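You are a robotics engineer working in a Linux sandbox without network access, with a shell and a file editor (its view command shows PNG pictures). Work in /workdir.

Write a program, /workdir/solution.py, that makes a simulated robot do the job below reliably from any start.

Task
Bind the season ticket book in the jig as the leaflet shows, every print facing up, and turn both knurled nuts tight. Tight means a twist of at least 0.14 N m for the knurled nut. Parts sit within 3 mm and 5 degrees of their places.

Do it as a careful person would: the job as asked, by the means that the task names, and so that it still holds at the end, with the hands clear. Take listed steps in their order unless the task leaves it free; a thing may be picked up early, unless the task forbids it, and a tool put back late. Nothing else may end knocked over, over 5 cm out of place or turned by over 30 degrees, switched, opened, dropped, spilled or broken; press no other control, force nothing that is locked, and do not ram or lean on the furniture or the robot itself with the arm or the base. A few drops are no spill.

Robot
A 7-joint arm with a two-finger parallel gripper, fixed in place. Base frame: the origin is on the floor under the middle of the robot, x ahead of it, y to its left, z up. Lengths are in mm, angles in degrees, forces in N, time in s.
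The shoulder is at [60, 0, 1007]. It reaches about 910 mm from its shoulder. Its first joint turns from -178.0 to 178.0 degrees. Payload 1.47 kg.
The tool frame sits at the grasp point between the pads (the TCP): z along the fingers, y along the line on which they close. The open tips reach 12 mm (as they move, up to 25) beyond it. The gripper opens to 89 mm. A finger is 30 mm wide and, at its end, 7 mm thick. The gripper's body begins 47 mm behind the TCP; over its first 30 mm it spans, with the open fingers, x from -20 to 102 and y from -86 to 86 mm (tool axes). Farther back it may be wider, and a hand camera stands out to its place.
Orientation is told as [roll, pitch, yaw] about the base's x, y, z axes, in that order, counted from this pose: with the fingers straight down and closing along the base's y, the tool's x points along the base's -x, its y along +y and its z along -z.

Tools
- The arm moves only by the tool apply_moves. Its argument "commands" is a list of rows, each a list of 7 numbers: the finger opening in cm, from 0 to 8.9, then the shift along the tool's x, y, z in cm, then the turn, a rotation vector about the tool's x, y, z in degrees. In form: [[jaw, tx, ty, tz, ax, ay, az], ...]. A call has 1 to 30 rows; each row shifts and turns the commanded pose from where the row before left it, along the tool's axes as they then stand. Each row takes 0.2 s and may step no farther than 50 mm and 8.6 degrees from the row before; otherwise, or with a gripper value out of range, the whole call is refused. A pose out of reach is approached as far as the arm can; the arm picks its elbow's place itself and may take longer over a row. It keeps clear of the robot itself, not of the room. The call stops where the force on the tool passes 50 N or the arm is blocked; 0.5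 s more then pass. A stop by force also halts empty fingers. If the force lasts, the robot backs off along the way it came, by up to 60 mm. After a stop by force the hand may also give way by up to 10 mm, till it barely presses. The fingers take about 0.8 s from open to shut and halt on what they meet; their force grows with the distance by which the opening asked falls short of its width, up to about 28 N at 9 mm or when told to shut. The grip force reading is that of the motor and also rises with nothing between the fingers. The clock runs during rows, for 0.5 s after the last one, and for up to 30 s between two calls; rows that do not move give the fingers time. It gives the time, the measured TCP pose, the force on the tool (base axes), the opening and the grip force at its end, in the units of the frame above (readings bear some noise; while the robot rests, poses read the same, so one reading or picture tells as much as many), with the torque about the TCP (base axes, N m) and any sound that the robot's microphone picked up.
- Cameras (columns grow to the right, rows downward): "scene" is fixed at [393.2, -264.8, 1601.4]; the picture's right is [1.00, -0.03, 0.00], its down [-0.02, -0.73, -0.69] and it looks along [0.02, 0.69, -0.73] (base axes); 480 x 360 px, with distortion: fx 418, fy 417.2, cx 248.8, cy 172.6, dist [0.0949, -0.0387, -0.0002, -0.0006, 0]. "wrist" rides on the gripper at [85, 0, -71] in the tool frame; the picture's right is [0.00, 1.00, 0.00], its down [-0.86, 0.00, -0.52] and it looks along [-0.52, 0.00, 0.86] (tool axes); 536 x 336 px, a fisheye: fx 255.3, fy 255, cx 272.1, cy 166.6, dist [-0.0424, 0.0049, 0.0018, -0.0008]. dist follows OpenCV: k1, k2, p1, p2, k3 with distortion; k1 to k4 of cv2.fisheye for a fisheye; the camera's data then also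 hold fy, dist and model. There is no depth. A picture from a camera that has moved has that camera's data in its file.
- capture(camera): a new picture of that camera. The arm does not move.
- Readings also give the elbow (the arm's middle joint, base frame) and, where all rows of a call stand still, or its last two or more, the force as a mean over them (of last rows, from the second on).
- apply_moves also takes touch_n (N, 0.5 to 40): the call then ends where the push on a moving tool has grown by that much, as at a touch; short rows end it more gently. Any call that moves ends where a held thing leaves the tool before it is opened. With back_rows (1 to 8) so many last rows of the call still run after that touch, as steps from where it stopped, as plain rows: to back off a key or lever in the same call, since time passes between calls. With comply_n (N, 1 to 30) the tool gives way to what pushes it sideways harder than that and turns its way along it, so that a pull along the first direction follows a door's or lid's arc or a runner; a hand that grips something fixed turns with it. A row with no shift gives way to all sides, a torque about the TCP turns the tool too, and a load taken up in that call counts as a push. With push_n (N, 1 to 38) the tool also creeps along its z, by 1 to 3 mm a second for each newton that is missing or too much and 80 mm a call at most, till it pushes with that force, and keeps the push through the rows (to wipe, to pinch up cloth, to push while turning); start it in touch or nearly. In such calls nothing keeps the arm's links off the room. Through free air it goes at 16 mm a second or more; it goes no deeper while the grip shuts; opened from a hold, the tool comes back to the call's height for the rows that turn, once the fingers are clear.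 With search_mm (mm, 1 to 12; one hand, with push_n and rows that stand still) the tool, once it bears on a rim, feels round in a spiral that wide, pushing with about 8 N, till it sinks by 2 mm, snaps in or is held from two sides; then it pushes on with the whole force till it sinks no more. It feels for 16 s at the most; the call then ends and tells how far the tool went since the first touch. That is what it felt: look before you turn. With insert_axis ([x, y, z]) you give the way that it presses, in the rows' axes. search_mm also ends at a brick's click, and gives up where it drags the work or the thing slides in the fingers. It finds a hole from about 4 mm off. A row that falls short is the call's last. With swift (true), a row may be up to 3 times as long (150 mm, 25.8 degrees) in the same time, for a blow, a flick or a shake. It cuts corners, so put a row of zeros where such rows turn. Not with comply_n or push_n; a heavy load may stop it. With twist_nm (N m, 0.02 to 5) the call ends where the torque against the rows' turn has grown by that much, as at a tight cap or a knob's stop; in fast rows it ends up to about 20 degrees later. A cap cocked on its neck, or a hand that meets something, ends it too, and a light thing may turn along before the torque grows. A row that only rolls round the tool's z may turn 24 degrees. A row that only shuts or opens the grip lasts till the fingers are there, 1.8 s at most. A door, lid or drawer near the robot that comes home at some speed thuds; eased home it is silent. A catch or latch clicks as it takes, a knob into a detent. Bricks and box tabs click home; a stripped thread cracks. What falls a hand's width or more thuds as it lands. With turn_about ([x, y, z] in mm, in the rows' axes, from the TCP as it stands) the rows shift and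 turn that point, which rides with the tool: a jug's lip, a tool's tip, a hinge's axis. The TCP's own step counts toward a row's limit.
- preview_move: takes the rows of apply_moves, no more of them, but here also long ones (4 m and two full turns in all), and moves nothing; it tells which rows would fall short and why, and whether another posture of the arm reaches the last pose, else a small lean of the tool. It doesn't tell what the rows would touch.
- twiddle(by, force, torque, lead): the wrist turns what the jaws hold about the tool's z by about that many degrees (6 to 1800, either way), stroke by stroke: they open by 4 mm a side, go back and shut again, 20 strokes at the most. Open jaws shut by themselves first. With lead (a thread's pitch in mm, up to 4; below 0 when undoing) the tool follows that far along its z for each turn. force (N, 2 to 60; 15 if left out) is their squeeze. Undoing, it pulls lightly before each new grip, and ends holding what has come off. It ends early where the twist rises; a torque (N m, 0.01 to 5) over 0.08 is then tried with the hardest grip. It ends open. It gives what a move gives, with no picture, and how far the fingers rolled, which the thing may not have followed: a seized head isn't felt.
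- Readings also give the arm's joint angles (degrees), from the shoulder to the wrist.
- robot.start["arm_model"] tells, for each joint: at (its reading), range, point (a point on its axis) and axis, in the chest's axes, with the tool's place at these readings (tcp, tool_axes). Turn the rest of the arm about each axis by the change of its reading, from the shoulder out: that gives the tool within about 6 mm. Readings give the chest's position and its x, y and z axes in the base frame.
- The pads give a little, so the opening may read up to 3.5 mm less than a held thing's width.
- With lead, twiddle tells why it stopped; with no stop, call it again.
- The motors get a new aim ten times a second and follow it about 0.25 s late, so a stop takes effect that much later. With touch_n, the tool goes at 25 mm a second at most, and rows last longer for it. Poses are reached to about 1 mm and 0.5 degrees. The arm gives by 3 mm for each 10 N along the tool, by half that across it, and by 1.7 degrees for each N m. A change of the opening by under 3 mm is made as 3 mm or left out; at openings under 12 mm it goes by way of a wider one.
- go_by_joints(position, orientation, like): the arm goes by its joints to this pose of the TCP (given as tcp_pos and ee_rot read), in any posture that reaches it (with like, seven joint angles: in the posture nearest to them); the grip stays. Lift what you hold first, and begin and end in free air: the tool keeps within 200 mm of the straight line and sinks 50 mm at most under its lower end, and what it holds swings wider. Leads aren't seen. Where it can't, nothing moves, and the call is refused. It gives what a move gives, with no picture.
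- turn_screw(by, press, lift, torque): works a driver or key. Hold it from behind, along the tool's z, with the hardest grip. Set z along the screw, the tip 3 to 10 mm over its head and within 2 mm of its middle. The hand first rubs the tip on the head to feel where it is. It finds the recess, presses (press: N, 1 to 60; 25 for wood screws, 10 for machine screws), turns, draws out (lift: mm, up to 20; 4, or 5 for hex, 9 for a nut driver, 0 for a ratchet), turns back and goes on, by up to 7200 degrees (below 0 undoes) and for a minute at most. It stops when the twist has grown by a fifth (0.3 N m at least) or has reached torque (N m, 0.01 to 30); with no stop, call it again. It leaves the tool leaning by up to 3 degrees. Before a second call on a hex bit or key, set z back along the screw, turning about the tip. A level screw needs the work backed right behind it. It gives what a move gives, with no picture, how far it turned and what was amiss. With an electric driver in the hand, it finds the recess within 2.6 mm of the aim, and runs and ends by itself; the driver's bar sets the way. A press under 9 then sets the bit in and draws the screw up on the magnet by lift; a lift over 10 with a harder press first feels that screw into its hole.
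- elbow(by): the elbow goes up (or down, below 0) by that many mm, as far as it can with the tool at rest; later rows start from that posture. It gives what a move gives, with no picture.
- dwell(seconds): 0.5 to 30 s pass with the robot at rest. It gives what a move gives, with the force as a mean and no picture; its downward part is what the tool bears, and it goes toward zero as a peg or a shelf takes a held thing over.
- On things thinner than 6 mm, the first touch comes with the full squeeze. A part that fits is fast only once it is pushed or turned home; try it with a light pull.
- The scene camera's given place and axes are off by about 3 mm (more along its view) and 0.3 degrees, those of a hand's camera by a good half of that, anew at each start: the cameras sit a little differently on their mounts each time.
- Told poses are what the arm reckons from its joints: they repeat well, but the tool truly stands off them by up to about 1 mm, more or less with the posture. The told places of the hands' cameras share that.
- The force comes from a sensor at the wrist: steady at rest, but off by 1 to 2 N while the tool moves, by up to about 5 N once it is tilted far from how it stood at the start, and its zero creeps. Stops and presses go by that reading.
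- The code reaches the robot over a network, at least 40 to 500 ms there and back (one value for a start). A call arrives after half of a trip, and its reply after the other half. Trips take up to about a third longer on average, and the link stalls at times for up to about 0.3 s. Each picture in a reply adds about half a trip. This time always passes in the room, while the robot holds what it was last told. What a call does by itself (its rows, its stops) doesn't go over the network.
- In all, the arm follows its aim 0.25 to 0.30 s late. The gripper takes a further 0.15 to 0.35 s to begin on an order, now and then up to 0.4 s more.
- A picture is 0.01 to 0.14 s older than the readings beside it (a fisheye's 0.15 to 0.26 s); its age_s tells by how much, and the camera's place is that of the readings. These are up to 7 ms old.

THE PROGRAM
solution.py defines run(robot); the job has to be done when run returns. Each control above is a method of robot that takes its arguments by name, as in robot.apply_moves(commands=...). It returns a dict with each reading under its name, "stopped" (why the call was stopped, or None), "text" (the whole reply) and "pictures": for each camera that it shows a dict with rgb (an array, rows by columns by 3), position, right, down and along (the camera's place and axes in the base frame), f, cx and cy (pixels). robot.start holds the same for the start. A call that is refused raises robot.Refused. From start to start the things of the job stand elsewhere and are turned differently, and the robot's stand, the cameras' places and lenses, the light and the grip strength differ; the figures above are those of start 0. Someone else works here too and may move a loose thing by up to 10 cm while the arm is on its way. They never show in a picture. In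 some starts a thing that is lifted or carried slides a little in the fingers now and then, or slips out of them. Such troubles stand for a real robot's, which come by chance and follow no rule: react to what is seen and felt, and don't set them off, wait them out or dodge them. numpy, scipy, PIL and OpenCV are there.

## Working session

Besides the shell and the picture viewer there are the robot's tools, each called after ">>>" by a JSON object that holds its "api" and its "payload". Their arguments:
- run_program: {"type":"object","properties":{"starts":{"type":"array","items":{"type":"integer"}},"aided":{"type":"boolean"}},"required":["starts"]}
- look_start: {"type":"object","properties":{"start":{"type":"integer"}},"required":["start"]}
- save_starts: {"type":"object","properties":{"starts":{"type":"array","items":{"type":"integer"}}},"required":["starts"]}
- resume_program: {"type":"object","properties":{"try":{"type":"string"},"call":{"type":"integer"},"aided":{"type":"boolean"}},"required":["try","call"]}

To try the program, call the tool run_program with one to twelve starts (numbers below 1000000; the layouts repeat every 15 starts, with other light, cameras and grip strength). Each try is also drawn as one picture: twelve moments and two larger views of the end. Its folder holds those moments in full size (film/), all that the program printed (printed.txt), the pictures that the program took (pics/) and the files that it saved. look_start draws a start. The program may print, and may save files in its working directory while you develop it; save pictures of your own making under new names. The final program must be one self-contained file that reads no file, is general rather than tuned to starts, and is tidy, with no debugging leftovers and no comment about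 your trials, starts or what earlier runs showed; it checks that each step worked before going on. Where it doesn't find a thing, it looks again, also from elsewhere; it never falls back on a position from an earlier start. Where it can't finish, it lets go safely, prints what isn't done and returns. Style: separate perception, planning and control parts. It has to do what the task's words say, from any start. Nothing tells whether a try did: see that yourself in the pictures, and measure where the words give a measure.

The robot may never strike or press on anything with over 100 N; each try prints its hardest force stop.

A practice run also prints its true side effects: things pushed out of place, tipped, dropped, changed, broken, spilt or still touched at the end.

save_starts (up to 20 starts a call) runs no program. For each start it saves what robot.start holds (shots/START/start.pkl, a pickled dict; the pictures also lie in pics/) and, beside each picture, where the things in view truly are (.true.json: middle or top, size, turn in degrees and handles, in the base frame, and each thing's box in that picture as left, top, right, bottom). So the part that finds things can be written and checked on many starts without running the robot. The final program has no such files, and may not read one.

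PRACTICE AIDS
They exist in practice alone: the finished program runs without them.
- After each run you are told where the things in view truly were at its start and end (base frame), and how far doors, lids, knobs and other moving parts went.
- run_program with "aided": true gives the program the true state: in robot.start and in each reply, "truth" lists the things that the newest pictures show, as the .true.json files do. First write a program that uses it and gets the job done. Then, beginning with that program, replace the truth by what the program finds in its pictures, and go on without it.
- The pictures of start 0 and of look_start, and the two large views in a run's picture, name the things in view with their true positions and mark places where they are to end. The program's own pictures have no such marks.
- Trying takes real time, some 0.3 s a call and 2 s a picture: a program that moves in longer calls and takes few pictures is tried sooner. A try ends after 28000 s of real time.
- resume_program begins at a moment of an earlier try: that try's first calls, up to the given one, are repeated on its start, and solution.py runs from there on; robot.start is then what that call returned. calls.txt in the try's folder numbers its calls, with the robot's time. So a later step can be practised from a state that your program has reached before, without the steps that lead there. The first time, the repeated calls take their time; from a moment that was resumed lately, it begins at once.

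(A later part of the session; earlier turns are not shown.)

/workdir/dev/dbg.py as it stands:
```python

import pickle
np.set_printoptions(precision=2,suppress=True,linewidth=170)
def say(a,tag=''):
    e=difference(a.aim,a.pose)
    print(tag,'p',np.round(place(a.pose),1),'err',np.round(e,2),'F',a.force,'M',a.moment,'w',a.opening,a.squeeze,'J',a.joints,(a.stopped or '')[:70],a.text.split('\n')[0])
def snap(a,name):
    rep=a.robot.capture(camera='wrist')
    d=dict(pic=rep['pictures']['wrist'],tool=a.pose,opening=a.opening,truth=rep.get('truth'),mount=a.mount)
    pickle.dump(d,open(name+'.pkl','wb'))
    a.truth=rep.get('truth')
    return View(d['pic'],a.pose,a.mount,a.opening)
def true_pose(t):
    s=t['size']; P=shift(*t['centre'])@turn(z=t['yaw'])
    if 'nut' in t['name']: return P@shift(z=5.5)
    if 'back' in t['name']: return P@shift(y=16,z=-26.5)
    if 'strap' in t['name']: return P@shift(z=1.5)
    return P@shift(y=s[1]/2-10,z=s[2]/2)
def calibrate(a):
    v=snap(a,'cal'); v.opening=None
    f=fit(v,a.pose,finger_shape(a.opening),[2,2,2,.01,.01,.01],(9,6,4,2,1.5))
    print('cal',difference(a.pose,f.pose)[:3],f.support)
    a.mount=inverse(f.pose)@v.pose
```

>>> {"api": "run_program", "payload": {"starts": [0,1,3,4,5,15], "aided": true}}

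```text
start 0: the program ran to its end; ended at 129 s after 136 calls; force stops 0; side effects: none; picture: runs/016_start0/film.png
truly, at the start (base frame, mm): back cover middle [284.0, 500.0, 776.0], turned 13.0 degrees; green ticket pad middle [532.0, 367.0, 758.0], turned -42.0 degrees; orange ticket pad middle [-9.0, 687.0, 758.0], turned -45.0 degrees; blue ticket pad middle [717.0, 319.0, 758.0], turned -42.0 degrees; black divider middle [599.0, 186.0, 756.0], turned -42.0 degrees; pink ticket pad middle [115.0, 810.0, 758.0], turned -45.0 degrees; yellow ticket pad middle [474.0, 302.0, 758.0], turned -42.0 degrees; purple ticket pad middle [111.0, 567.0, 758.0], turned -45.0 degrees; white divider middle [51.0, 746.0, 756.0], turned -45.0 degrees; front cover middle [659.0, 254.0, 756.0], turned -42.0 degrees; binding strap middle [235.0, 689.0, 756.0], turned -45.0 degrees; knurled nut middle [355.0, 349.0, 745.0], turned 116.0 degrees; knurled nut middle [394.0, 397.0, 745.0], turned -77.0 degrees; ribbed board middle [113.0, 688.0, 747.0], turned -45.0 degrees
truly, at the end (base frame, mm): back cover middle [284.0, 500.0, 776.0], turned 13.0 degrees; green ticket pad middle [532.0, 371.0, 758.0], turned -43.0 degrees; blue ticket pad middle [717.0, 319.0, 758.0], turned -42.0 degrees; black divider middle [599.0, 186.0, 756.0], turned -42.0 degrees; pink ticket pad middle [115.0, 810.0, 758.0], turned -45.0 degrees; yellow ticket pad middle [474.0, 302.0, 758.0], turned -42.0 degrees; white divider middle [51.0, 746.0, 756.0], turned -45.0 degrees; front cover middle [659.0, 254.0, 756.0], turned -42.0 degrees; knurled nut middle [355.0, 349.0, 745.0], turned 116.0 degrees; knurled nut middle [394.0, 397.0, 745.0], turned -77.0 degrees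; ribbed board middle [596.0, 310.0, 747.0], turned -42.0 degrees; box leaflet middle [715.0, 538.0, 873.0], turned 135.0 degrees
cal [-0.53 -1.34 -0.38] 1.0
0 0.2 . . . . . . .
1 0.2 [ 2.1  0.2 -1.  -0.6  0.4  0. ]/0.8 [-2.2 -0.1  1.4  0.8 -0.5 -0. ]/1.0 . . . . [ 2.2  0.1 -1.4 -0.6  0.5 -0. ]/0.8
2 0.1 . . . . . . .
3 0.0 [-0.1  0.4 -1.   1.1  0.  -0.1]/1.0 . . . . . .
4 0.0 . . . . . . [ 2.9  0.1 -1.9 -1.   0.6 -0. ]/0.7
5 0.0 . . . . . . .

start 1: the program ran to its end; ended at 141 s after 136 calls; force stops 0; side effects: none; picture: runs/016_start1/film.png
truly, at the start (base frame, mm): back cover middle [228.0, 526.0, 785.0], turned -36.0 degrees; green ticket pad middle [530.0, 242.0, 758.0], turned -46.0 degrees; orange ticket pad middle [39.0, 555.0, 758.0], turned -36.0 degrees; blue ticket pad middle [710.0, 179.0, 758.0], turned -46.0 degrees; black divider middle [582.0, 56.0, 756.0], turned -46.0 degrees; pink ticket pad middle [141.0, 696.0, 758.0], turned -36.0 degrees; yellow ticket pad middle [467.0, 181.0, 758.0], turned -46.0 degrees; purple ticket pad middle [178.0, 455.0, 758.0], turned -36.0 degrees; white divider middle [88.0, 622.0, 756.0], turned -36.0 degrees; front cover middle [647.0, 119.0, 756.0], turned -46.0 degrees; binding strap middle [279.0, 597.0, 756.0], turned -36.0 degrees; knurled nut middle [336.0, 297.0, 745.0], turned 147.0 degrees; knurled nut middle [313.0, 333.0, 745.0], turned -130.0 degrees; ribbed board middle [589.0, 180.0, 747.0], turned -46.0 degrees
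truly, at the end (base frame, mm): back cover middle [228.0, 526.0, 785.0], turned -36.0 degrees; green ticket pad middle [533.0, 243.0, 758.0], turned -48.0 degrees; orange ticket pad middle [39.0, 555.0, 758.0], turned -36.0 degrees; blue ticket pad middle [710.0, 179.0, 758.0], turned -46.0 degrees; black divider middle [582.0, 56.0, 756.0], turned -46.0 degrees; pink ticket pad middle [141.0, 696.0, 758.0], turned -36.0 degrees; yellow ticket pad middle [467.0, 181.0, 758.0], turned -46.0 degrees; purple ticket pad middle [178.0, 455.0, 758.0], turned -36.0 degrees; white divider middle [88.0, 622.0, 756.0], turned -36.0 degrees; front cover middle [647.0, 119.0, 756.0], turned -46.0 degrees; binding strap middle [279.0, 597.0, 756.0], turned -36.0 degrees; knurled nut middle [336.0, 297.0, 745.0], turned 147.0 degrees; knurled nut middle [313.0, 333.0, 745.0], turned -130.0 degrees; ribbed board middle [589.0, 180.0, 747.0], turned -46.0 degrees; box leaflet middle [715.0, 397.0, 873.0], turned 135.0 degrees; teal box right lid wing middle [770.0, 576.0, 741.0], turned to 0.0 degrees (shut 90.0, open 0.0)
truly, parts that move: teal box right lid wing turns from 90 (shut) to 0 (open) degrees: 0 at the start, 0 to 0 on the way, 0 at the end
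cal [ 0.98 -0.68 -0.62] 0.9666666666666667
0 0.2 . . . . . . .
1 0.1 . . . . . . .
2 0.1 . . . . . . .
3 0.0 . . . . . . .
4 0.2 . . . . . . .
5 0.1 . . . . . . .

start 3: the program ran to its end; ended at 158 s after 136 calls; force stops 0; side effects: none; picture: runs/016_start3/film.png
truly, at the start (base frame, mm): back cover middle [468.0, 432.0, 770.0], turned -42.0 degrees; green ticket pad middle [508.0, 186.0, 758.0], turned -42.0 degrees; orange ticket pad middle [12.0, 600.0, 758.0], turned -46.0 degrees; blue ticket pad middle [693.0, 136.0, 758.0], turned -42.0 degrees; black divider middle [574.0, 5.0, 756.0], turned -42.0 degrees; pink ticket pad middle [137.0, 720.0, 758.0], turned -46.0 degrees; yellow ticket pad middle [450.0, 122.0, 758.0], turned -42.0 degrees; purple ticket pad middle [130.0, 477.0, 758.0], turned -46.0 degrees; white divider middle [72.0, 658.0, 756.0], turned -46.0 degrees; front cover middle [634.0, 72.0, 756.0], turned -42.0 degrees; binding strap middle [255.0, 598.0, 756.0], turned -46.0 degrees; knurled nut middle [390.0, 285.0, 745.0], turned -97.0 degrees; knurled nut middle [335.0, 269.0, 745.0], turned -37.0 degrees; ribbed board middle [133.0, 599.0, 747.0], turned -46.0 degrees
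truly, at the end (base frame, mm): back cover middle [468.0, 432.0, 770.0], turned -42.0 degrees; green ticket pad middle [548.0, 193.0, 758.0], turned -44.0 degrees; orange ticket pad middle [12.0, 600.0, 758.0], turned -46.0 degrees; blue ticket pad middle [698.0, 134.0, 758.0], turned -43.0 degrees; black divider middle [576.0, 5.0, 756.0], turned -43.0 degrees; pink ticket pad middle [137.0, 720.0, 758.0], turned -46.0 degrees; yellow ticket pad middle [455.0, 125.0, 758.0], turned -43.0 degrees; purple ticket pad middle [130.0, 477.0, 758.0], turned -46.0 degrees; white divider middle [72.0, 658.0, 756.0], turned -46.0 degrees; front cover middle [638.0, 71.0, 756.0], turned -43.0 degrees; binding strap middle [255.0, 598.0, 756.0], turned -46.0 degrees; knurled nut middle [390.0, 285.0, 745.0], turned -97.0 degrees; knurled nut middle [335.0, 269.0, 745.0], turned -37.0 degrees; ribbed board middle [576.0, 130.0, 747.0], turned -43.0 degrees; box leaflet middle [715.0, 397.0, 873.0], turned 135.0 degrees
cal [-3.53  0.65  3.27] 1.0
0 0.0 . . . . . [  7.3   1.2  -6.7 -12.1  -0.3   0. ]/0.5 [-1.   0.3  1.  -8.3  0.5  0.3]/0.7
1 0.1 [-0.1  4.3  0.1  0.4 -0.3 -0.1]/0.8 . . [ 1.7  0.1 -1.3 -0.7  0.4  0. ]/0.8 [-1.8 -0.2  1.3  0.8 -0.4 -0. ]/1.0 . .
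2 0.1 [-0.1  4.8 -0.3  1.  -0.9  0.3]/0.6 . . [ 1.3  0.1 -0.8 -0.5  0.4 -0. ]/0.8 [-1.3 -0.1  0.9  0.6 -0.4  0. ]/1.0 . .
3 0.1 [-0.2  5.2  0.4  0.8 -0.2 -0. ]/0.8 . . . . . .
4 0.0 [-0.1  5.1  0.5 -0.  -0.1 -0. ]/0.9 . . . . . .
5 0.0 [-10.6   2.3   9.5  14.6   2.8   0.5]/0.5 [-9.1  1.3  1.5  2.4 -7.2  1.8]/0.4 [-3.4  0.5  3.2  3.4  0.2  0.4]/0.4 . . [-0.9  0.8  2.5  3.4  2.8 -1.5]/0.5 [ 0.7 -0.2 -1.1 -2.2 -1.1  0.6]/0.4

start 4: the program ran to its end; ended at 168 s after 124 calls; force stops 0; side effects: none; picture: runs/016_start4/film.png
truly, at the start (base frame, mm): back cover middle [210.0, 616.0, 785.0], turned -61.0 degrees; green ticket pad middle [535.0, 324.0, 758.0], turned -45.0 degrees; orange ticket pad middle [51.0, 722.0, 758.0], turned -61.0 degrees; blue ticket pad middle [717.0, 266.0, 758.0], turned -45.0 degrees; black divider middle [593.0, 140.0, 756.0], turned -45.0 degrees; pink ticket pad middle [203.0, 807.0, 758.0], turned -61.0 degrees; yellow ticket pad middle [474.0, 262.0, 758.0], turned -45.0 degrees; purple ticket pad middle [134.0, 573.0, 758.0], turned -61.0 degrees; white divider middle [124.0, 762.0, 756.0], turned -61.0 degrees; front cover middle [656.0, 204.0, 756.0], turned -45.0 degrees; binding strap middle [286.0, 658.0, 756.0], turned -61.0 degrees; knurled nut middle [333.0, 515.0, 745.0], turned 107.0 degrees; knurled nut middle [292.0, 467.0, 745.0], turned 155.0 degrees; ribbed board middle [596.0, 264.0, 747.0], turned -45.0 degrees
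truly, at the end (base frame, mm): back cover middle [210.0, 616.0, 785.0], turned -61.0 degrees; green ticket pad middle [557.0, 306.0, 758.0], turned -45.0 degrees; orange ticket pad middle [51.0, 722.0, 758.0], turned -61.0 degrees; blue ticket pad middle [717.0, 266.0, 758.0], turned -45.0 degrees; black divider middle [593.0, 140.0, 756.0], turned -45.0 degrees; pink ticket pad middle [203.0, 807.0, 758.0], turned -61.0 degrees; yellow ticket pad middle [474.0, 262.0, 758.0], turned -45.0 degrees; purple ticket pad middle [134.0, 573.0, 758.0], turned -61.0 degrees; white divider middle [124.0, 762.0, 756.0], turned -61.0 degrees; front cover middle [656.0, 204.0, 756.0], turned -45.0 degrees; binding strap middle [286.0, 658.0, 756.0], turned -61.0 degrees; knurled nut middle [333.0, 515.0, 745.0], turned 107.0 degrees; knurled nut middle [292.0, 467.0, 745.0], turned 155.0 degrees; ribbed board middle [596.0, 264.0, 747.0], turned -45.0 degrees; box leaflet middle [750.0, 503.0, 873.0], turned 135.0 degrees
truly, parts that move: teal box right lid wing turns from 90 (shut) to 0 (open) degrees: 0 at the start, 0 to 0 on the way, 0 at the end
cal [-0.25 -1.58 -2.38] 1.0
0 0.2 . . [-1.3 -1.1  0.7  7.4 -0.6  0.1]/0.6 . . . [ 1.1  0.4 -5.4 -7.3  0.8 -0.1]/1.0
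1 0.0 . . . . . . [ 2.5  0.2 -1.9 -1.3  0.6 -0. ]/0.6
2 0.0 . . . . . . .
3 0.0 . . . . . . .
4 0.0 . . . . . . .
5 16.2 . [  3.4   0.8 -14.1  -3.6 -13.3  -3.5]/0.2 OUT at 5.5

start 5: the program ran to its end; ended at 172 s after 136 calls; force stops 0; side effects: none; picture: runs/016_start5/film.png
truly, at the start (base frame, mm): back cover middle [225.0, 527.0, 785.0], turned -74.0 degrees; green ticket pad middle [555.0, 272.0, 758.0], turned -45.0 degrees; orange ticket pad middle [48.0, 645.0, 758.0], turned -57.0 degrees; blue ticket pad middle [737.0, 214.0, 758.0], turned -45.0 degrees; black divider middle [611.0, 88.0, 756.0], turned -45.0 degrees; pink ticket pad middle [195.0, 738.0, 758.0], turned -57.0 degrees; yellow ticket pad middle [494.0, 211.0, 758.0], turned -45.0 degrees; purple ticket pad middle [140.0, 501.0, 758.0], turned -57.0 degrees; white divider middle [118.0, 690.0, 756.0], turned -57.0 degrees; front cover middle [675.0, 152.0, 756.0], turned -45.0 degrees; binding strap middle [286.0, 595.0, 756.0], turned -57.0 degrees; knurled nut middle [417.0, 178.0, 745.0], turned 68.0 degrees; knurled nut middle [486.0, 505.0, 745.0], turned -112.0 degrees
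truly, at the end (base frame, mm): back cover middle [225.0, 527.0, 785.0], turned -74.0 degrees; green ticket pad middle [558.0, 279.0, 758.0], turned -45.0 degrees; blue ticket pad middle [737.0, 214.0, 758.0], turned -45.0 degrees; black divider middle [611.0, 88.0, 756.0], turned -45.0 degrees; yellow ticket pad middle [494.0, 211.0, 758.0], turned -45.0 degrees; purple ticket pad middle [140.0, 501.0, 758.0], turned -57.0 degrees; front cover middle [675.0, 152.0, 756.0], turned -45.0 degrees; knurled nut middle [417.0, 178.0, 745.0], turned 68.0 degrees; knurled nut middle [486.0, 505.0, 745.0], turned -112.0 degrees; ribbed board middle [615.0, 212.0, 747.0], turned -45.0 degrees; box leaflet middle [750.0, 432.0, 873.0], turned 135.0 degrees; teal box right lid wing middle [806.0, 611.0, 741.0], turned to 0.0 degrees (shut 90.0, open 0.0)
truly, parts that move: teal box right lid wing turns from 90 (shut) to 0 (open) degrees: 0 at the start, 0 to 0 on the way, 0 at the end
cal [-1.73  0.03  0.57] 0.9666666666666667
0 0.0 [ 0.  -0.   0.9  0.2 -0.  -0.1]/1.0 . . . . . .
1 0.0 . . . . . . .
2 0.1 [ 2.2  0.6 -0.7 -0.3  0.4 -0.1]/0.9 [-1.9 -0.1  1.4  0.8 -0.4  0. ]/1.0 . [ 0.4 -0.  -3.5 -0.4  0.1  0.1]/0.9 . . .
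3 0.1 [ 1.4  1.3 -0.   0.1  0.3  0. ]/0.9 [-1.2 -0.1  0.8  0.4 -0.3 -0. ]/1.0 . . . . [ 1.7  0.1 -1.2 -0.6  0.4  0. ]/0.8
4 0.0 [ 2.   1.  -0.5 -0.3  0.4  0. ]/0.8 [-1.9 -0.1  1.3  0.7 -0.4  0. ]/1.0 . . . . [ 1.8  0.1 -1.2 -0.7  0.4  0. ]/0.9
5 0.0 [ 3.   1.7 -1.1 -0.5  0.5  0. ]/0.7 [-2.8 -0.2  1.6  0.9 -0.6 -0. ]/1.0 . . . . [ 3.   0.1 -1.7 -0.8  0.7  0.1]/0.8

start 15: the program ran to its end; ended at 188 s after 136 calls; force stops 0; side effects: none; picture: runs/016_start15/film.png
truly, at the start (base frame, mm): back cover middle [284.0, 500.0, 776.0], turned 13.0 degrees; green ticket pad middle [532.0, 367.0, 758.0], turned -42.0 degrees; orange ticket pad middle [-9.0, 687.0, 758.0], turned -45.0 degrees; blue ticket pad middle [717.0, 319.0, 758.0], turned -42.0 degrees; black divider middle [599.0, 186.0, 756.0], turned -42.0 degrees; pink ticket pad middle [115.0, 810.0, 758.0], turned -45.0 degrees; yellow ticket pad middle [474.0, 302.0, 758.0], turned -42.0 degrees; purple ticket pad middle [111.0, 567.0, 758.0], turned -45.0 degrees; white divider middle [51.0, 746.0, 756.0], turned -45.0 degrees; front cover middle [659.0, 254.0, 756.0], turned -42.0 degrees; binding strap middle [235.0, 689.0, 756.0], turned -45.0 degrees; knurled nut middle [355.0, 349.0, 745.0], turned 116.0 degrees; knurled nut middle [394.0, 397.0, 745.0], turned -77.0 degrees; ribbed board middle [596.0, 310.0, 747.0], turned -42.0 degrees
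truly, at the end (base frame, mm): back cover middle [284.0, 500.0, 776.0], turned 13.0 degrees; green ticket pad middle [529.0, 370.0, 758.0], turned -42.0 degrees; orange ticket pad middle [-9.0, 687.0, 758.0], turned -45.0 degrees; blue ticket pad middle [717.0, 319.0, 758.0], turned -42.0 degrees; black divider middle [599.0, 186.0, 756.0], turned -42.0 degrees; pink ticket pad middle [115.0, 810.0, 758.0], turned -45.0 degrees; yellow ticket pad middle [474.0, 302.0, 758.0], turned -42.0 degrees; purple ticket pad middle [111.0, 567.0, 758.0], turned -45.0 degrees; white divider middle [51.0, 746.0, 756.0], turned -45.0 degrees; front cover middle [659.0, 254.0, 756.0], turned -42.0 degrees; binding strap middle [235.0, 689.0, 756.0], turned -45.0 degrees; knurled nut middle [355.0, 349.0, 745.0], turned 116.0 degrees; knurled nut middle [394.0, 397.0, 745.0], turned -77.0 degrees; ribbed board middle [596.0, 310.0, 747.0], turned -42.0 degrees; box leaflet middle [715.0, 538.0, 873.0], turned 135.0 degrees; teal box right lid wing middle [770.0, 717.0, 741.0], turned to 0.0 degrees (shut 90.0, open 0.0)
truly, parts that move: teal box right lid wing turns from 90 (shut) to 0 (open) degrees: 0 at the start, 0 to 0 on the way, 0 at the end
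cal [-1.49  0.43 -0.03] 1.0
0 0.1 . . . . . . [ 3.1  0.1 -2.  -0.8  0.6 -0. ]/0.6
1 0.0 . . . . . . .
2 0.0 . . . . . . .
3 0.1 . . . . . . .
4 0.1 [ 3.5 -0.4 -2.1 -0.2  0.7 -0. ]/0.6 [-3.8 -0.1  2.   0.6 -0.8  0. ]/1.0 . . . . [ 3.9  0.1 -2.2 -0.5  0.9 -0. ]/0.5
5 0.0 . . . . . . .
```

```bash
cd /workdir; ls; ls dev; cat dev/b.sh; for f in geo parts hand view; do echo "=== $f"; cat dev/$f.py; done
```

```text
dev
pics
runs
shots
solution.py
start0
v
arm.py
b.sh
base.py
dbg.py
e1.py
e10.py
e2.py
e3.py
e4.py
e5.py
e6.py
e7.py
e8.py
e9.py
fit.py
geo.py
hand.py
lib.py
parts.py
reach_test.py
shapes.py
show.py
t1.py
t2.py
t3.py
t4.py
t5.py
t6.py
t7.py
t8.py
view.py
cd /workdir/dev; cat geo.py parts.py hand.py view.py fit.py shapes.py arm.py dbg.py $1 > ../solution.py
=== geo
"""Bind the season ticket book: back cover into the jig, the sheets and the strap onto its posts, two nuts on top.

The file has four parts: geometry, perception, planning and control. Lengths are in mm, angles in degrees, and a
pose is a 4 x 4 matrix. The frame of a sheet, a cover or the strap lies on its top face, midway between its holes
(or posts), with x along its length and y towards the bound edge.
"""
from collections import namedtuple

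import cv2
import numpy as np
from scipy.spatial.transform import Rotation

# ---------------------------------------------------------------------------------------------------------------
# Geometry
# ---------------------------------------------------------------------------------------------------------------

FINGERS_DOWN = np.diag([-1.0, 1.0, -1.0, 1.0])


def shift(x=0.0, y=0.0, z=0.0):
    pose = np.eye(4)
    pose[:3, 3] = x, y, z
    return pose


def turn(x=0.0, y=0.0, z=0.0):
    """Pose that turns by the given rotation vector."""
    pose = np.eye(4)
    pose[:3, :3] = Rotation.from_rotvec([x, y, z], degrees=True).as_matrix()
    return pose


def nudge(step):
    """Pose made of three shifts and a rotation vector."""
    return shift(*step[:3]) @ turn(*step[3:6])


def difference(a, b):
    """The step that leads from pose a to pose b, in the axes of a."""
    between = inverse(a) @ b
    return np.r_[between[:3, 3], Rotation.from_matrix(between[:3, :3]).as_rotvec(degrees=True)]


def inverse(pose):
    result = np.eye(4)
    result[:3, :3] = pose[:3, :3].T
    result[:3, 3] = -pose[:3, :3].T @ pose[:3, 3]
    return result


def transform(pose, points):
    return np.asarray(points, float) @ pose[:3, :3].T + pose[:3, 3]


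def place(pose):
    return pose[:3, 3].copy()


def heading(pose):
    return float(np.degrees(np.arctan2(pose[1, 0], pose[0, 0])))


def slope(pose):
    """Angle between the pose's z and the vertical."""
    return float(np.degrees(np.arccos(min(1.0, abs(pose[2, 2])))))


def level(pose):
    return shift(*place(pose)) @ turn(z=heading(pose))


def raised(pose, by):
    return shift(z=by) @ pose


def at_height(pose, z):
    return raised(pose, z - pose[2, 3])


def wrap(angle):
    return (angle + 180.0) % 360.0 - 180.0


def unit(vectors):
    return vectors / (np.linalg.norm(vectors, axis=-1, keepdims=True) + 1e-9)

=== parts

# ---------------------------------------------------------------------------------------------------------------
# The kit and the hand
# ---------------------------------------------------------------------------------------------------------------

Part = namedtuple("Part", "name thickness length front back tab", defaults=(140.0, -42.0, 10.0, 0))

BACK_COVER = Part("back cover", 3.0)
STRAP = Part("binding strap", 3.0, 132.0, -9.0, 9.0)
SHEETS = (Part("green ticket pad", 6.0), Part("orange ticket pad", 6.0), Part("blue ticket pad", 6.0),
          Part("black divider", 2.0, tab=1), Part("pink ticket pad", 6.0), Part("yellow ticket pad", 6.0),
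          Part("purple ticket pad", 6.0), Part("white divider", 2.0, tab=-1), Part("front cover", 3.0), STRAP)

POST_X, POST_RADIUS, POST_HEIGHT = 45.0, 3.0, 56.5
HOLE_RADIUS = 3.6
NUT_RADIUS, NUT_HEIGHT, NUT_BORE = 10.0, 11.0, 3.4
JIG_WALL, JIG_FLOOR = 7.0, 12.0
SEAT = shift(y=16.0, z=BACK_COVER.thickness)
=== hand

SHOULDER = np.array([60.0, 0.0, 1007.0])
LENS_CIRCLE = 262.0
FULL_OPENING = 89.0


def tip_depth(opening):
    """How far the finger tips reach beyond the TCP."""
    return float(np.interp(opening, [0, 12, 20, 30, 40, 52, 60, 70, 80, 89],
                           [24.5, 25.2, 25.2, 24.8, 24.0, 22.6, 21.1, 18.8, 15.8, 12.4]))


def hand_boxes(opening, pad=1.5):
    """Boxes in the tool frame that hold the fingers, their links and the palm."""
    half, tip = opening / 2, tip_depth(opening)
    boxes = [((-26, -54, -150), (26 + pad, 54, -46 + pad))]
    for inner, outer, top, bottom, width in ((half, half + 7, tip - 11, tip, 15), (half, half + 14, tip - 52, tip - 10, 16),
                                             (half - 3, half + 30, tip - 75, tip - 42, 16)):
        for side in (-1, 1):
            low, high = sorted((side * (inner - pad), side * (outer + pad)))
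            boxes.append(((-width - pad, low, top), (width + pad, high, bottom + pad)))
    return boxes
=== view

# ---------------------------------------------------------------------------------------------------------------
# Perception
# ---------------------------------------------------------------------------------------------------------------


class View:
    """A picture together with the camera that took it."""

    def __init__(self, picture, tool=None, mount=None, opening=None):
        self.image = np.asarray(picture["rgb"], np.float32)
        self.pose = camera_pose(picture) if tool is None else tool @ mount
        self.focal = np.array([picture["f"], picture.get("fy", picture["f"])], float)
        self.centre = np.array([picture["cx"], picture["cy"]], float)
        self.dist = np.r_[np.asarray(picture.get("dist", []), float), np.zeros(5)][:5]
        self.fisheye = picture.get("model") == "fisheye"
        self.tool = tool
        self.opening = opening

    def project(self, points):
        q = transform(inverse(self.pose), points)
        k = self.dist
        if self.fisheye:
            radius = np.hypot(q[..., 0], q[..., 1]) + 1e-9
            t = np.arctan2(radius, q[..., 2])
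            t2 = t * t
            flat = q[..., :2] * (t * (1 + t2 * (k[0] + t2 * (k[1] + t2 * (k[2] + t2 * k[3])))) / radius)[..., None]
        else:
            a, b = np.moveaxis(np.clip(q[..., :2] / np.maximum(q[..., 2:], 1.0), -1.2, 1.2), -1, 0)
            r2 = a * a + b * b
            gain = 1 + r2 * (k[0] + r2 * (k[1] + r2 * k[4]))
            flat = np.stack([a * gain + 2 * k[2] * a * b + k[3] * (r2 + 2 * a * a),
                             b * gain + 2 * k[3] * a * b + k[2] * (r2 + 2 * b * b)], -1)
        return flat * self.focal + self.centre

    def sample(self, pixels):
        pixels = np.asarray(pixels, np.float32)
        flat = pixels.reshape(-1, pixels.shape[-2], 2)
        values = cv2.remap(self.image, flat[..., 0], flat[..., 1], cv2.INTER_CUBIC, borderMode=cv2.BORDER_REPLICATE)
        return values.reshape(pixels.shape[:-1] + (3,))

    def shows(self, points, margin=3):
        """Which points lie in the picture and are not hidden by the hand."""
        pixels = self.project(points)
        rows, columns = self.image.shape[:2]
        inside = ((pixels >= margin) & (pixels <= [columns - 1 - margin, rows - 1 - margin])).all(-1)
        if self.fisheye:
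            inside &= np.linalg.norm(pixels - self.centre, axis=-1) < LENS_CIRCLE - margin
        if self.opening is not None:
            to_tool = inverse(self.tool)
            inside &= ~hidden(transform(to_tool, place(self.pose)), transform(to_tool, points), hand_boxes(self.opening))
        return inside

    def plan(self, pose, size, pitch):
        """The picture as it lies on the xy plane of a pose: colours, which cells show, and the cells' places."""
        xs, ys = (np.arange(-(n // 2), n // 2 + 1) * pitch for n in np.int32(np.array(size) / pitch))
        points = transform(pose, np.stack(np.meshgrid(xs, ys, [0.0]), -1)[:, :, 0])
        return np.clip(self.sample(self.project(points)), 0, 255), self.shows(points), points


def camera_pose(picture):
    left, _, right = np.linalg.svd(np.array([picture["right"], picture["down"], picture["along"]], float).T)
    pose = shift(*picture["position"])
    pose[:3, :3] = left @ right
    return pose


def hidden(eye, points, boxes):
    """Which points a set of axis-aligned boxes, each (low corner, high corner), hides from the eye."""
    ray = points - eye
    ray = np.where(np.abs(ray) < 1e-6, 1e-6, ray)
    result = np.zeros(points.shape[:-1], bool)
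    for low, high in boxes:
        a, b = (np.array(low) - eye) / ray, (np.array(high) - eye) / ray
        enter, leave = np.minimum(a, b).max(-1), np.maximum(a, b).min(-1)
        result |= (enter < leave) & (leave > 0) & (enter < 1)
    return result
```

```bash
cd /workdir; for f in fit shapes arm dbg; do echo "=== $f"; cat dev/$f.py; done
```

```text
=== fit


SAMPLES = 5
Outline = namedtuple("Outline", "points along out depth")
Fit = namedtuple("Fit", "pose support")


def edge(start, end, out, depth=0.0, length=12.0):
    """A straight edge in pieces of about the given length. Depth is that of a wall below it."""
    start, way = np.array(start, float), np.subtract(end, start)
    count = max(1, int(round(np.linalg.norm(way) / length)))
    points = start + np.linspace(0, 1, count * SAMPLES).reshape(count, SAMPLES, 1) * way
    return Outline(points, np.broadcast_to(unit(way), points.shape),
                   np.broadcast_to(unit(np.array(out, float)), points.shape), np.full(count, depth))


def straight(start, end, depth=0.0, length=12.0, trim=2.0):
    """The edge of a level face that lies to the left of the way from start to end, without its very corners."""
    along = unit(np.subtract(end, start))
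    return edge(start + trim * along, end - trim * along, np.cross(along, [0, 0, 1.0]), depth, length)


def ring(centre, radius, depth=0.0, hole=False, count=8, about=None):
    """A level circle, or the half of it that lies about a direction."""
    angles = (np.arange(count * SAMPLES).reshape(count, SAMPLES) + 0.5) * 2 * np.pi / (count * SAMPLES)
    if about is not None:
        angles = np.arctan2(about[1], about[0]) + (angles - np.pi) / 2
    radial = np.stack([np.cos(angles), np.sin(angles), 0 * angles], -1)
    return Outline(centre + radius * radial, np.cross([0, 0, 1.0], radial), -radial if hole else radial,
                   np.full(count, depth))


def joined(outlines):
    return Outline(*map(np.concatenate, zip(*outlines)))


def polygon(corners, **options):
    corners = [np.array([x, y, 0.0]) for x, y in corners]
    return joined(straight(a, b, **options) for a, b in zip(corners, corners[1:] + corners[:1]))


def trace(view, pose, shape):
    """A shape's outline in a view: the outline, its pixels and outward normals, the pieces that show, and how the
    pixels move with each freedom of the pose."""
    outline = shape(transform(inverse(pose), place(view.pose)))
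    pixels = view.project(transform(pose, outline.points))
    along = view.project(transform(pose, outline.points + 0.1 * outline.along)) - pixels
    out = view.project(transform(pose, outline.points + 0.1 * outline.out)) - pixels
    normals = unit(along[..., ::-1] * [1, -1])
    normals *= np.sign((normals * out).sum(-1, keepdims=True))
    rates = [view.project(transform(pose @ nudge(step), outline.points)) - pixels for step in 0.01 * np.eye(6)]
    return outline, pixels, normals, view.shows(transform(pose, outline.points)).all(1), np.stack(rates, -1) / 0.01


def scan(view, pose, shape, spread, twist, pitch=1.0):
    """Try shifts and turns in the pose's own plane, and give the pose whose outline lies best on edges."""
    _, pixels, normals, shown, rates = trace(view, pose, shape)
    if not shown.any():
        return pose
    pixels, normals, rates = (a[shown][:, 1::2].reshape(-1, *a.shape[2:]) for a in (pixels, normals, rates))
    shifts = np.arange(-spread, spread + 0.01, pitch)
    steps = np.stack(np.meshgrid(shifts, shifts, np.arange(-twist, twist + 0.01, pitch)), -1).reshape(-1, 3)
    tried = pixels + np.einsum("pij,sj->spi", rates[..., [0, 1, 5]], steps)
    rise = np.linalg.norm(view.sample(tried + normals) - view.sample(tried - normals), axis=-1)
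    x, y, angle = steps[(rise / (rise + 40.0)).mean(1).argmax()]
    return pose @ shift(x, y) @ turn(z=angle)


def find_edges(view, pixels, normals, reach):
    """For each piece of an outline: how far outward (in pixels) an edge lies, and how strong it is."""
    offsets = np.arange(-reach - 1.0, reach + 1.01, 0.25)
    profile = view.sample(pixels[:, :, None] + offsets[:, None] * normals[:, :, None]).mean(1)
    rise = np.linalg.norm(profile[:, 6:] - profile[:, :-6], axis=-1)
    offsets = offsets[3:-3]
    peaks = (rise[:, 1:-1] >= rise[:, 2:]) & (rise[:, 1:-1] > rise[:, :-2])
    best = (peaks * rise[:, 1:-1] / (1 + (offsets[1:-1] / reach) ** 2)).argmax(1) + 1
    before, height, after = (rise[np.arange(len(rise)), best + i] for i in (-1, 0, 1))
    fine = np.clip(0.125 * (after - before) / np.maximum(2 * height - before - after, 1e-6), -0.25, 0.25)
    return offsets[best] + fine, height * peaks.any(1)


def fit(view, pose, shape, slack, reaches=(5, 3, 2, 1.5), expected=None):
    """Fit a shape to the edges in a view. Slack tells how far each of the six freedoms may be off what is expected.
    A seventh unknown takes up the spread of bright areas into dark ones."""
    expected = pose if expected is None else expected
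    slack, bias = np.r_[slack, 0.25], 0.0
    for reach in reaches:
        outline, pixels, normals, shown, rates = trace(view, pose, shape)
        offsets, strength = find_edges(view, pixels, normals, reach)
        foot = view.project(transform(pose, outline.points - outline.depth[:, None, None] * [0, 0, 1.0]))
        wall = np.clip(((foot - pixels) * normals).sum(-1).mean(1), 0, 3)
        weights = (shown & (strength > 8)) / (0.12 + 4.0 / np.maximum(strength, 1.0) + 0.3 * wall)
        rates = np.c_[np.einsum("spij,spi->sj", rates, normals) / SAMPLES, np.ones(len(offsets))]
        step = robust_step(rates, offsets - bias, weights, np.r_[difference(expected, pose), bias], slack, reach)
        misses = offsets - bias - rates @ step
        pose, bias = pose @ nudge(step), bias + step[6]
    agrees = (weights > 0) & (np.abs(misses) < 0.6 + 0.3 * wall)
    fit.last = dict(bias=bias, res=misses, w=weights, shown=shown)
    return Fit(pose, agrees.sum() / max(shown.sum(), len(shown) / 2))


def robust_step(rates, gaps, weights, drift, slack, reach):
    """Least squares step that closes the gaps and gives little weight to those which disagree with the rest."""
    step = np.zeros(rates.shape[1])
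    for tolerance in np.geomspace(reach, max(0.4, reach / 5), 6):
        share = weights ** 2 / (1 + ((gaps - rates @ step) / tolerance) ** 2) ** 2
        step = np.linalg.solve(rates.T * share @ rates + np.diag(slack ** -2.0),
                               rates.T * share @ gaps - drift / slack ** 2)
    return step
=== shapes


def sheet_shape(part):
    x, front, back = part.length / 2, part.front, part.back
    tab = [(part.tab * a, front - b) for a, b in ((25, 0), (25, 7), (65, 7), (65, 0))][::part.tab] if part.tab else []
    face = polygon([(-x, front), *tab, (x, front), (x, back), (-x, back)], depth=part.thickness)
    holes = [ring((side * POST_X, 0, 0), HOLE_RADIUS, part.thickness, hole=True) for side in (-1, 1)]
    outline = joined([face, *holes])
    return lambda eye: outline


def post_outline(eye, x, lowest):
    """The sides of a post and the far rim of its tip, as seen from the eye."""
    foot, top = np.array([x, 0, 0]), POST_HEIGHT - 0.7
    away = unit((foot - eye) * [1, 1, 0])
    across = np.cross(away, [0, 0, 1.0])
    sides = [edge(foot + out * POST_RADIUS + [0, 0, lowest], foot + out * POST_RADIUS + [0, 0, top], out, length=5.0)
             for out in (across, -across)]
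    return joined(sides + [ring(foot + [0, 0, top], POST_RADIUS, count=4, about=away)])


def cover_shape(eye):
    x = BACK_COVER.length / 2
    face = polygon([(-x, BACK_COVER.front), (x, BACK_COVER.front), (x, BACK_COVER.back), (-x, BACK_COVER.back)],
                   depth=BACK_COVER.thickness)
    return joined([face] + [post_outline(eye, side * POST_X, POST_HEIGHT - 15) for side in (-1, 1)])


def posts_shape(stack):
    """The posts' upper ends, where they stand clear of a stack of the given height."""
    lowest = max(stack + 2.0, POST_HEIGHT - 20)
    return lambda eye: joined([post_outline(eye, side * POST_X, lowest) for side in (-1, 1)])


def nut_shape(eye):
    return joined([ring((0, 0, 0), NUT_RADIUS, NUT_HEIGHT, count=12), ring((0, 0, 0), NUT_BORE, hole=True)])


def jig_shape(eye):
    """The label and the outer edges of the walls and the base. The frame lies in the middle of the pocket's floor."""
    label = polygon([(-30, 30), (30, 30), (30, 40), (-30, 40)], trim=1.0)
    ends = [edge((x, 31, 0), (x, 39, 0), (x, 0, 0), length=3.0) for x in (-30, 30)]
    base = polygon([(-94.7, -41.7), (94.7, -41.7), (94.7, 41.7), (-94.7, 41.7)], depth=JIG_FLOOR, length=20.0)
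    walls = []
    for side in (-1, 1):
        corners = [(side * x, side * y, JIG_WALL)
                   for x, y in ((40, -28), (40, -34.7), (82.7, -34.7), (82.7, 34.7), (40, 34.7), (40, 28))]
        walls += [straight(a, b, trim=1.0) for a, b in zip(corners, corners[1:])]
    return joined([label, *ends, base, *walls])


def finger_shape(opening):
    """The edges of the wide open fingers that the hand's camera sees against the background, in the tool frame."""
    edges = []
    for side in (-1, 1):
        y = side * (opening / 2 + np.array([7.6, 8.45, 0.75, 0.2, 3.5, 6.0]))
        edges += [edge((15, y[0], -2), (15, y[0], 8), (0, side, 0), length=5.0),
                  edge((15, y[1], -22), (15, y[1], -8), (0, side, 0), length=5.0),
                  edge((-12, y[2], 11), (11, y[2], 11), (0, -side, 0), length=5.0),
                  edge((-14, y[3], -14), (-14, y[3], 8), (0, -side, 0), length=5.0),
                  edge((15, y[4], 10.1), (15, y[5], 10.1), (0, 0, 1))]
    outline = joined(edges)
    return lambda eye: outline
=== arm

# ---------------------------------------------------------------------------------------------------------------
# Control
# ---------------------------------------------------------------------------------------------------------------


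class Arm:
    """Moves the tool to poses of the base frame and keeps track of the pose last commanded."""

    def __init__(self, robot):
        self.robot = robot
        self.read(robot.start)
        self.mount = inverse(self.pose) @ camera_pose(robot.start["pictures"]["wrist"])
        self.aim = self.pose
        self.jaw = FULL_OPENING

    def read(self, reply):
        self.pose = shift(*reply["tcp_pos"])
        self.pose[:3, :3] = Rotation.from_euler("xyz", reply["ee_rot"], degrees=True).as_matrix()
        self.pose = self.pose @ FINGERS_DOWN
        self.force = np.array(reply["wrist_force"], float)
        self.moment = np.array(reply["moment"], float)
        self.opening = float(reply["grip_width"])
        self.squeeze = float(reply["gripper_force"])
        self.joints = np.array(reply["joint angles"], float)
        self.stopped = reply["stopped"]
        self.text = reply["text"]

    def look(self):
        picture = self.robot.capture(camera="wrist")["pictures"]["wrist"]
        return View(picture, self.pose, self.mount, self.opening)

    def overview(self):
        return View(self.robot.capture(camera="scene")["pictures"]["scene"])

    def follow(self, path, rest=1, **options):
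        """Run through closely spaced poses. Returns whether the tool got to the last one."""
        path = list(path) + [path[-1]] * rest
        for first in range(0, len(path), 30):
            poses = [self.aim] + path[first:first + 30]
            steps = [difference(a, b) for a, b in zip(poses, poses[1:])]
            rows = [[self.jaw / 10, *(step[:3] / 10).tolist(), *step[3:].tolist()] for step in steps]
            self.read(self.robot.apply_moves(commands=rows, **options))
            if self.stopped:
                self.aim = self.pose if "now the measured" in self.stopped else nearest_on(poses, self.pose)
                return False
            self.aim = poses[-1]
        return True

    def move(self, target, step=40.0, rest=1, **options):
        return self.follow(line(self.aim, target, step), rest, **options)

    def grip(self, jaw):
        self.jaw = float(jaw)
        return self.follow([self.aim], rest=1)

    def reposture(self, target):
        """Go to a pose in the plain posture: elbow up, the arm in one upright plane."""
        spin = wrist_spin(target)
        like = [bearing(target), 10.0, 0.0, 100.0, 0.0, 70.0, spin]
        angles = Rotation.from_matrix((target @ FINGERS_DOWN)[:3, :3]).as_euler("xyz", degrees=True)
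        self.read(self.robot.go_by_joints(position=place(target).tolist(), orientation=angles.tolist(), like=like))
        self.aim = self.pose if self.stopped else target


def line(start, end, step):
    """Poses along the straight way from start to end, at most a step apart."""
    rotation = difference(start, end)[3:]
    way = place(end) - place(start)
    count = int(max(1, np.ceil(np.linalg.norm(way) / step), np.ceil(np.linalg.norm(rotation) / 8.0)))
    return [shift(*way * t) @ start @ turn(*rotation * t) for t in np.arange(1, count + 1) / count]


def nearest_on(path, pose):
    """The pose on a path that lies nearest to the given one."""
    fine = [path[0]] + [p for a, b in zip(path, path[1:]) for p in line(a, b, max(0.1, np.linalg.norm(place(b) - place(a)) / 40))]
    return min(fine, key=lambda p: np.linalg.norm(difference(p, pose)))


def bearing(pose):
    return float(np.degrees(np.arctan2(pose[1, 3] - SHOULDER[1], pose[0, 3] - SHOULDER[0])))


def wrist_spin(pose):
    """About the angle of the last joint at a tool pose."""
    return wrap(bearing(pose) - heading(pose))


def stretch(pose):
    """Distance from the shoulder to the wrist that a tool pose asks for."""
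    flange = place(pose) - 247.0 * pose[:3, 2] - SHOULDER
    along = flange @ pose[:3, 2]
    return float(np.hypot(along, np.sqrt(flange @ flange - along ** 2) - 76.0))


def swing(start, end, step=45.0):
    """Poses from start to end, turning the wrist the way that its range allows."""
    spin = wrist_spin(start), wrist_spin(end)
    yaw = bearing(start) - spin[0], bearing(start) + wrap(bearing(end) - bearing(start)) - spin[1]
    lean = [difference(turn(z=y) @ turn(x=180), shift(*-place(p)) @ p)[3:] for y, p in zip(yaw, (start, end))]
    way = place(end) - place(start)
    count = int(max(1, np.ceil(np.linalg.norm(way) / step),
                    np.ceil(np.hypot(yaw[1] - yaw[0], np.linalg.norm(lean[1] - lean[0])) / 7.5)))
    return [shift(*place(start) + way * t) @ turn(z=yaw[0] + (yaw[1] - yaw[0]) * t) @ turn(x=180)
            @ turn(*lean[0] + (lean[1] - lean[0]) * t) for t in np.arange(1, count + 1) / count]
=== dbg

import pickle
np.set_printoptions(precision=2,suppress=True,linewidth=170)
def say(a,tag=''):
    e=difference(a.aim,a.pose)
    print(tag,'p',np.round(place(a.pose),1),'err',np.round(e,2),'F',a.force,'M',a.moment,'w',a.opening,a.squeeze,'J',a.joints,(a.stopped or '')[:70],a.text.split('\n')[0])
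def snap(a,name):
    rep=a.robot.capture(camera='wrist')
    d=dict(pic=rep['pictures']['wrist'],tool=a.pose,opening=a.opening,truth=rep.get('truth'),mount=a.mount)
    pickle.dump(d,open(name+'.pkl','wb'))
    a.truth=rep.get('truth')
    return View(d['pic'],a.pose,a.mount,a.opening)
def true_pose(t):
    s=t['size']; P=shift(*t['centre'])@turn(z=t['yaw'])
    if 'nut' in t['name']: return P@shift(z=5.5)
    if 'back' in t['name']: return P@shift(y=16,z=-26.5)
    if 'strap' in t['name']: return P@shift(z=1.5)
    return P@shift(y=s[1]/2-10,z=s[2]/2)
def calibrate(a):
    v=snap(a,'cal'); v.opening=None
    f=fit(v,a.pose,finger_shape(a.opening),[2,2,2,.01,.01,.01],(9,6,4,2,1.5))
    print('cal',difference(a.pose,f.pose)[:3],f.support)
    a.mount=inverse(f.pose)@v.pose
```

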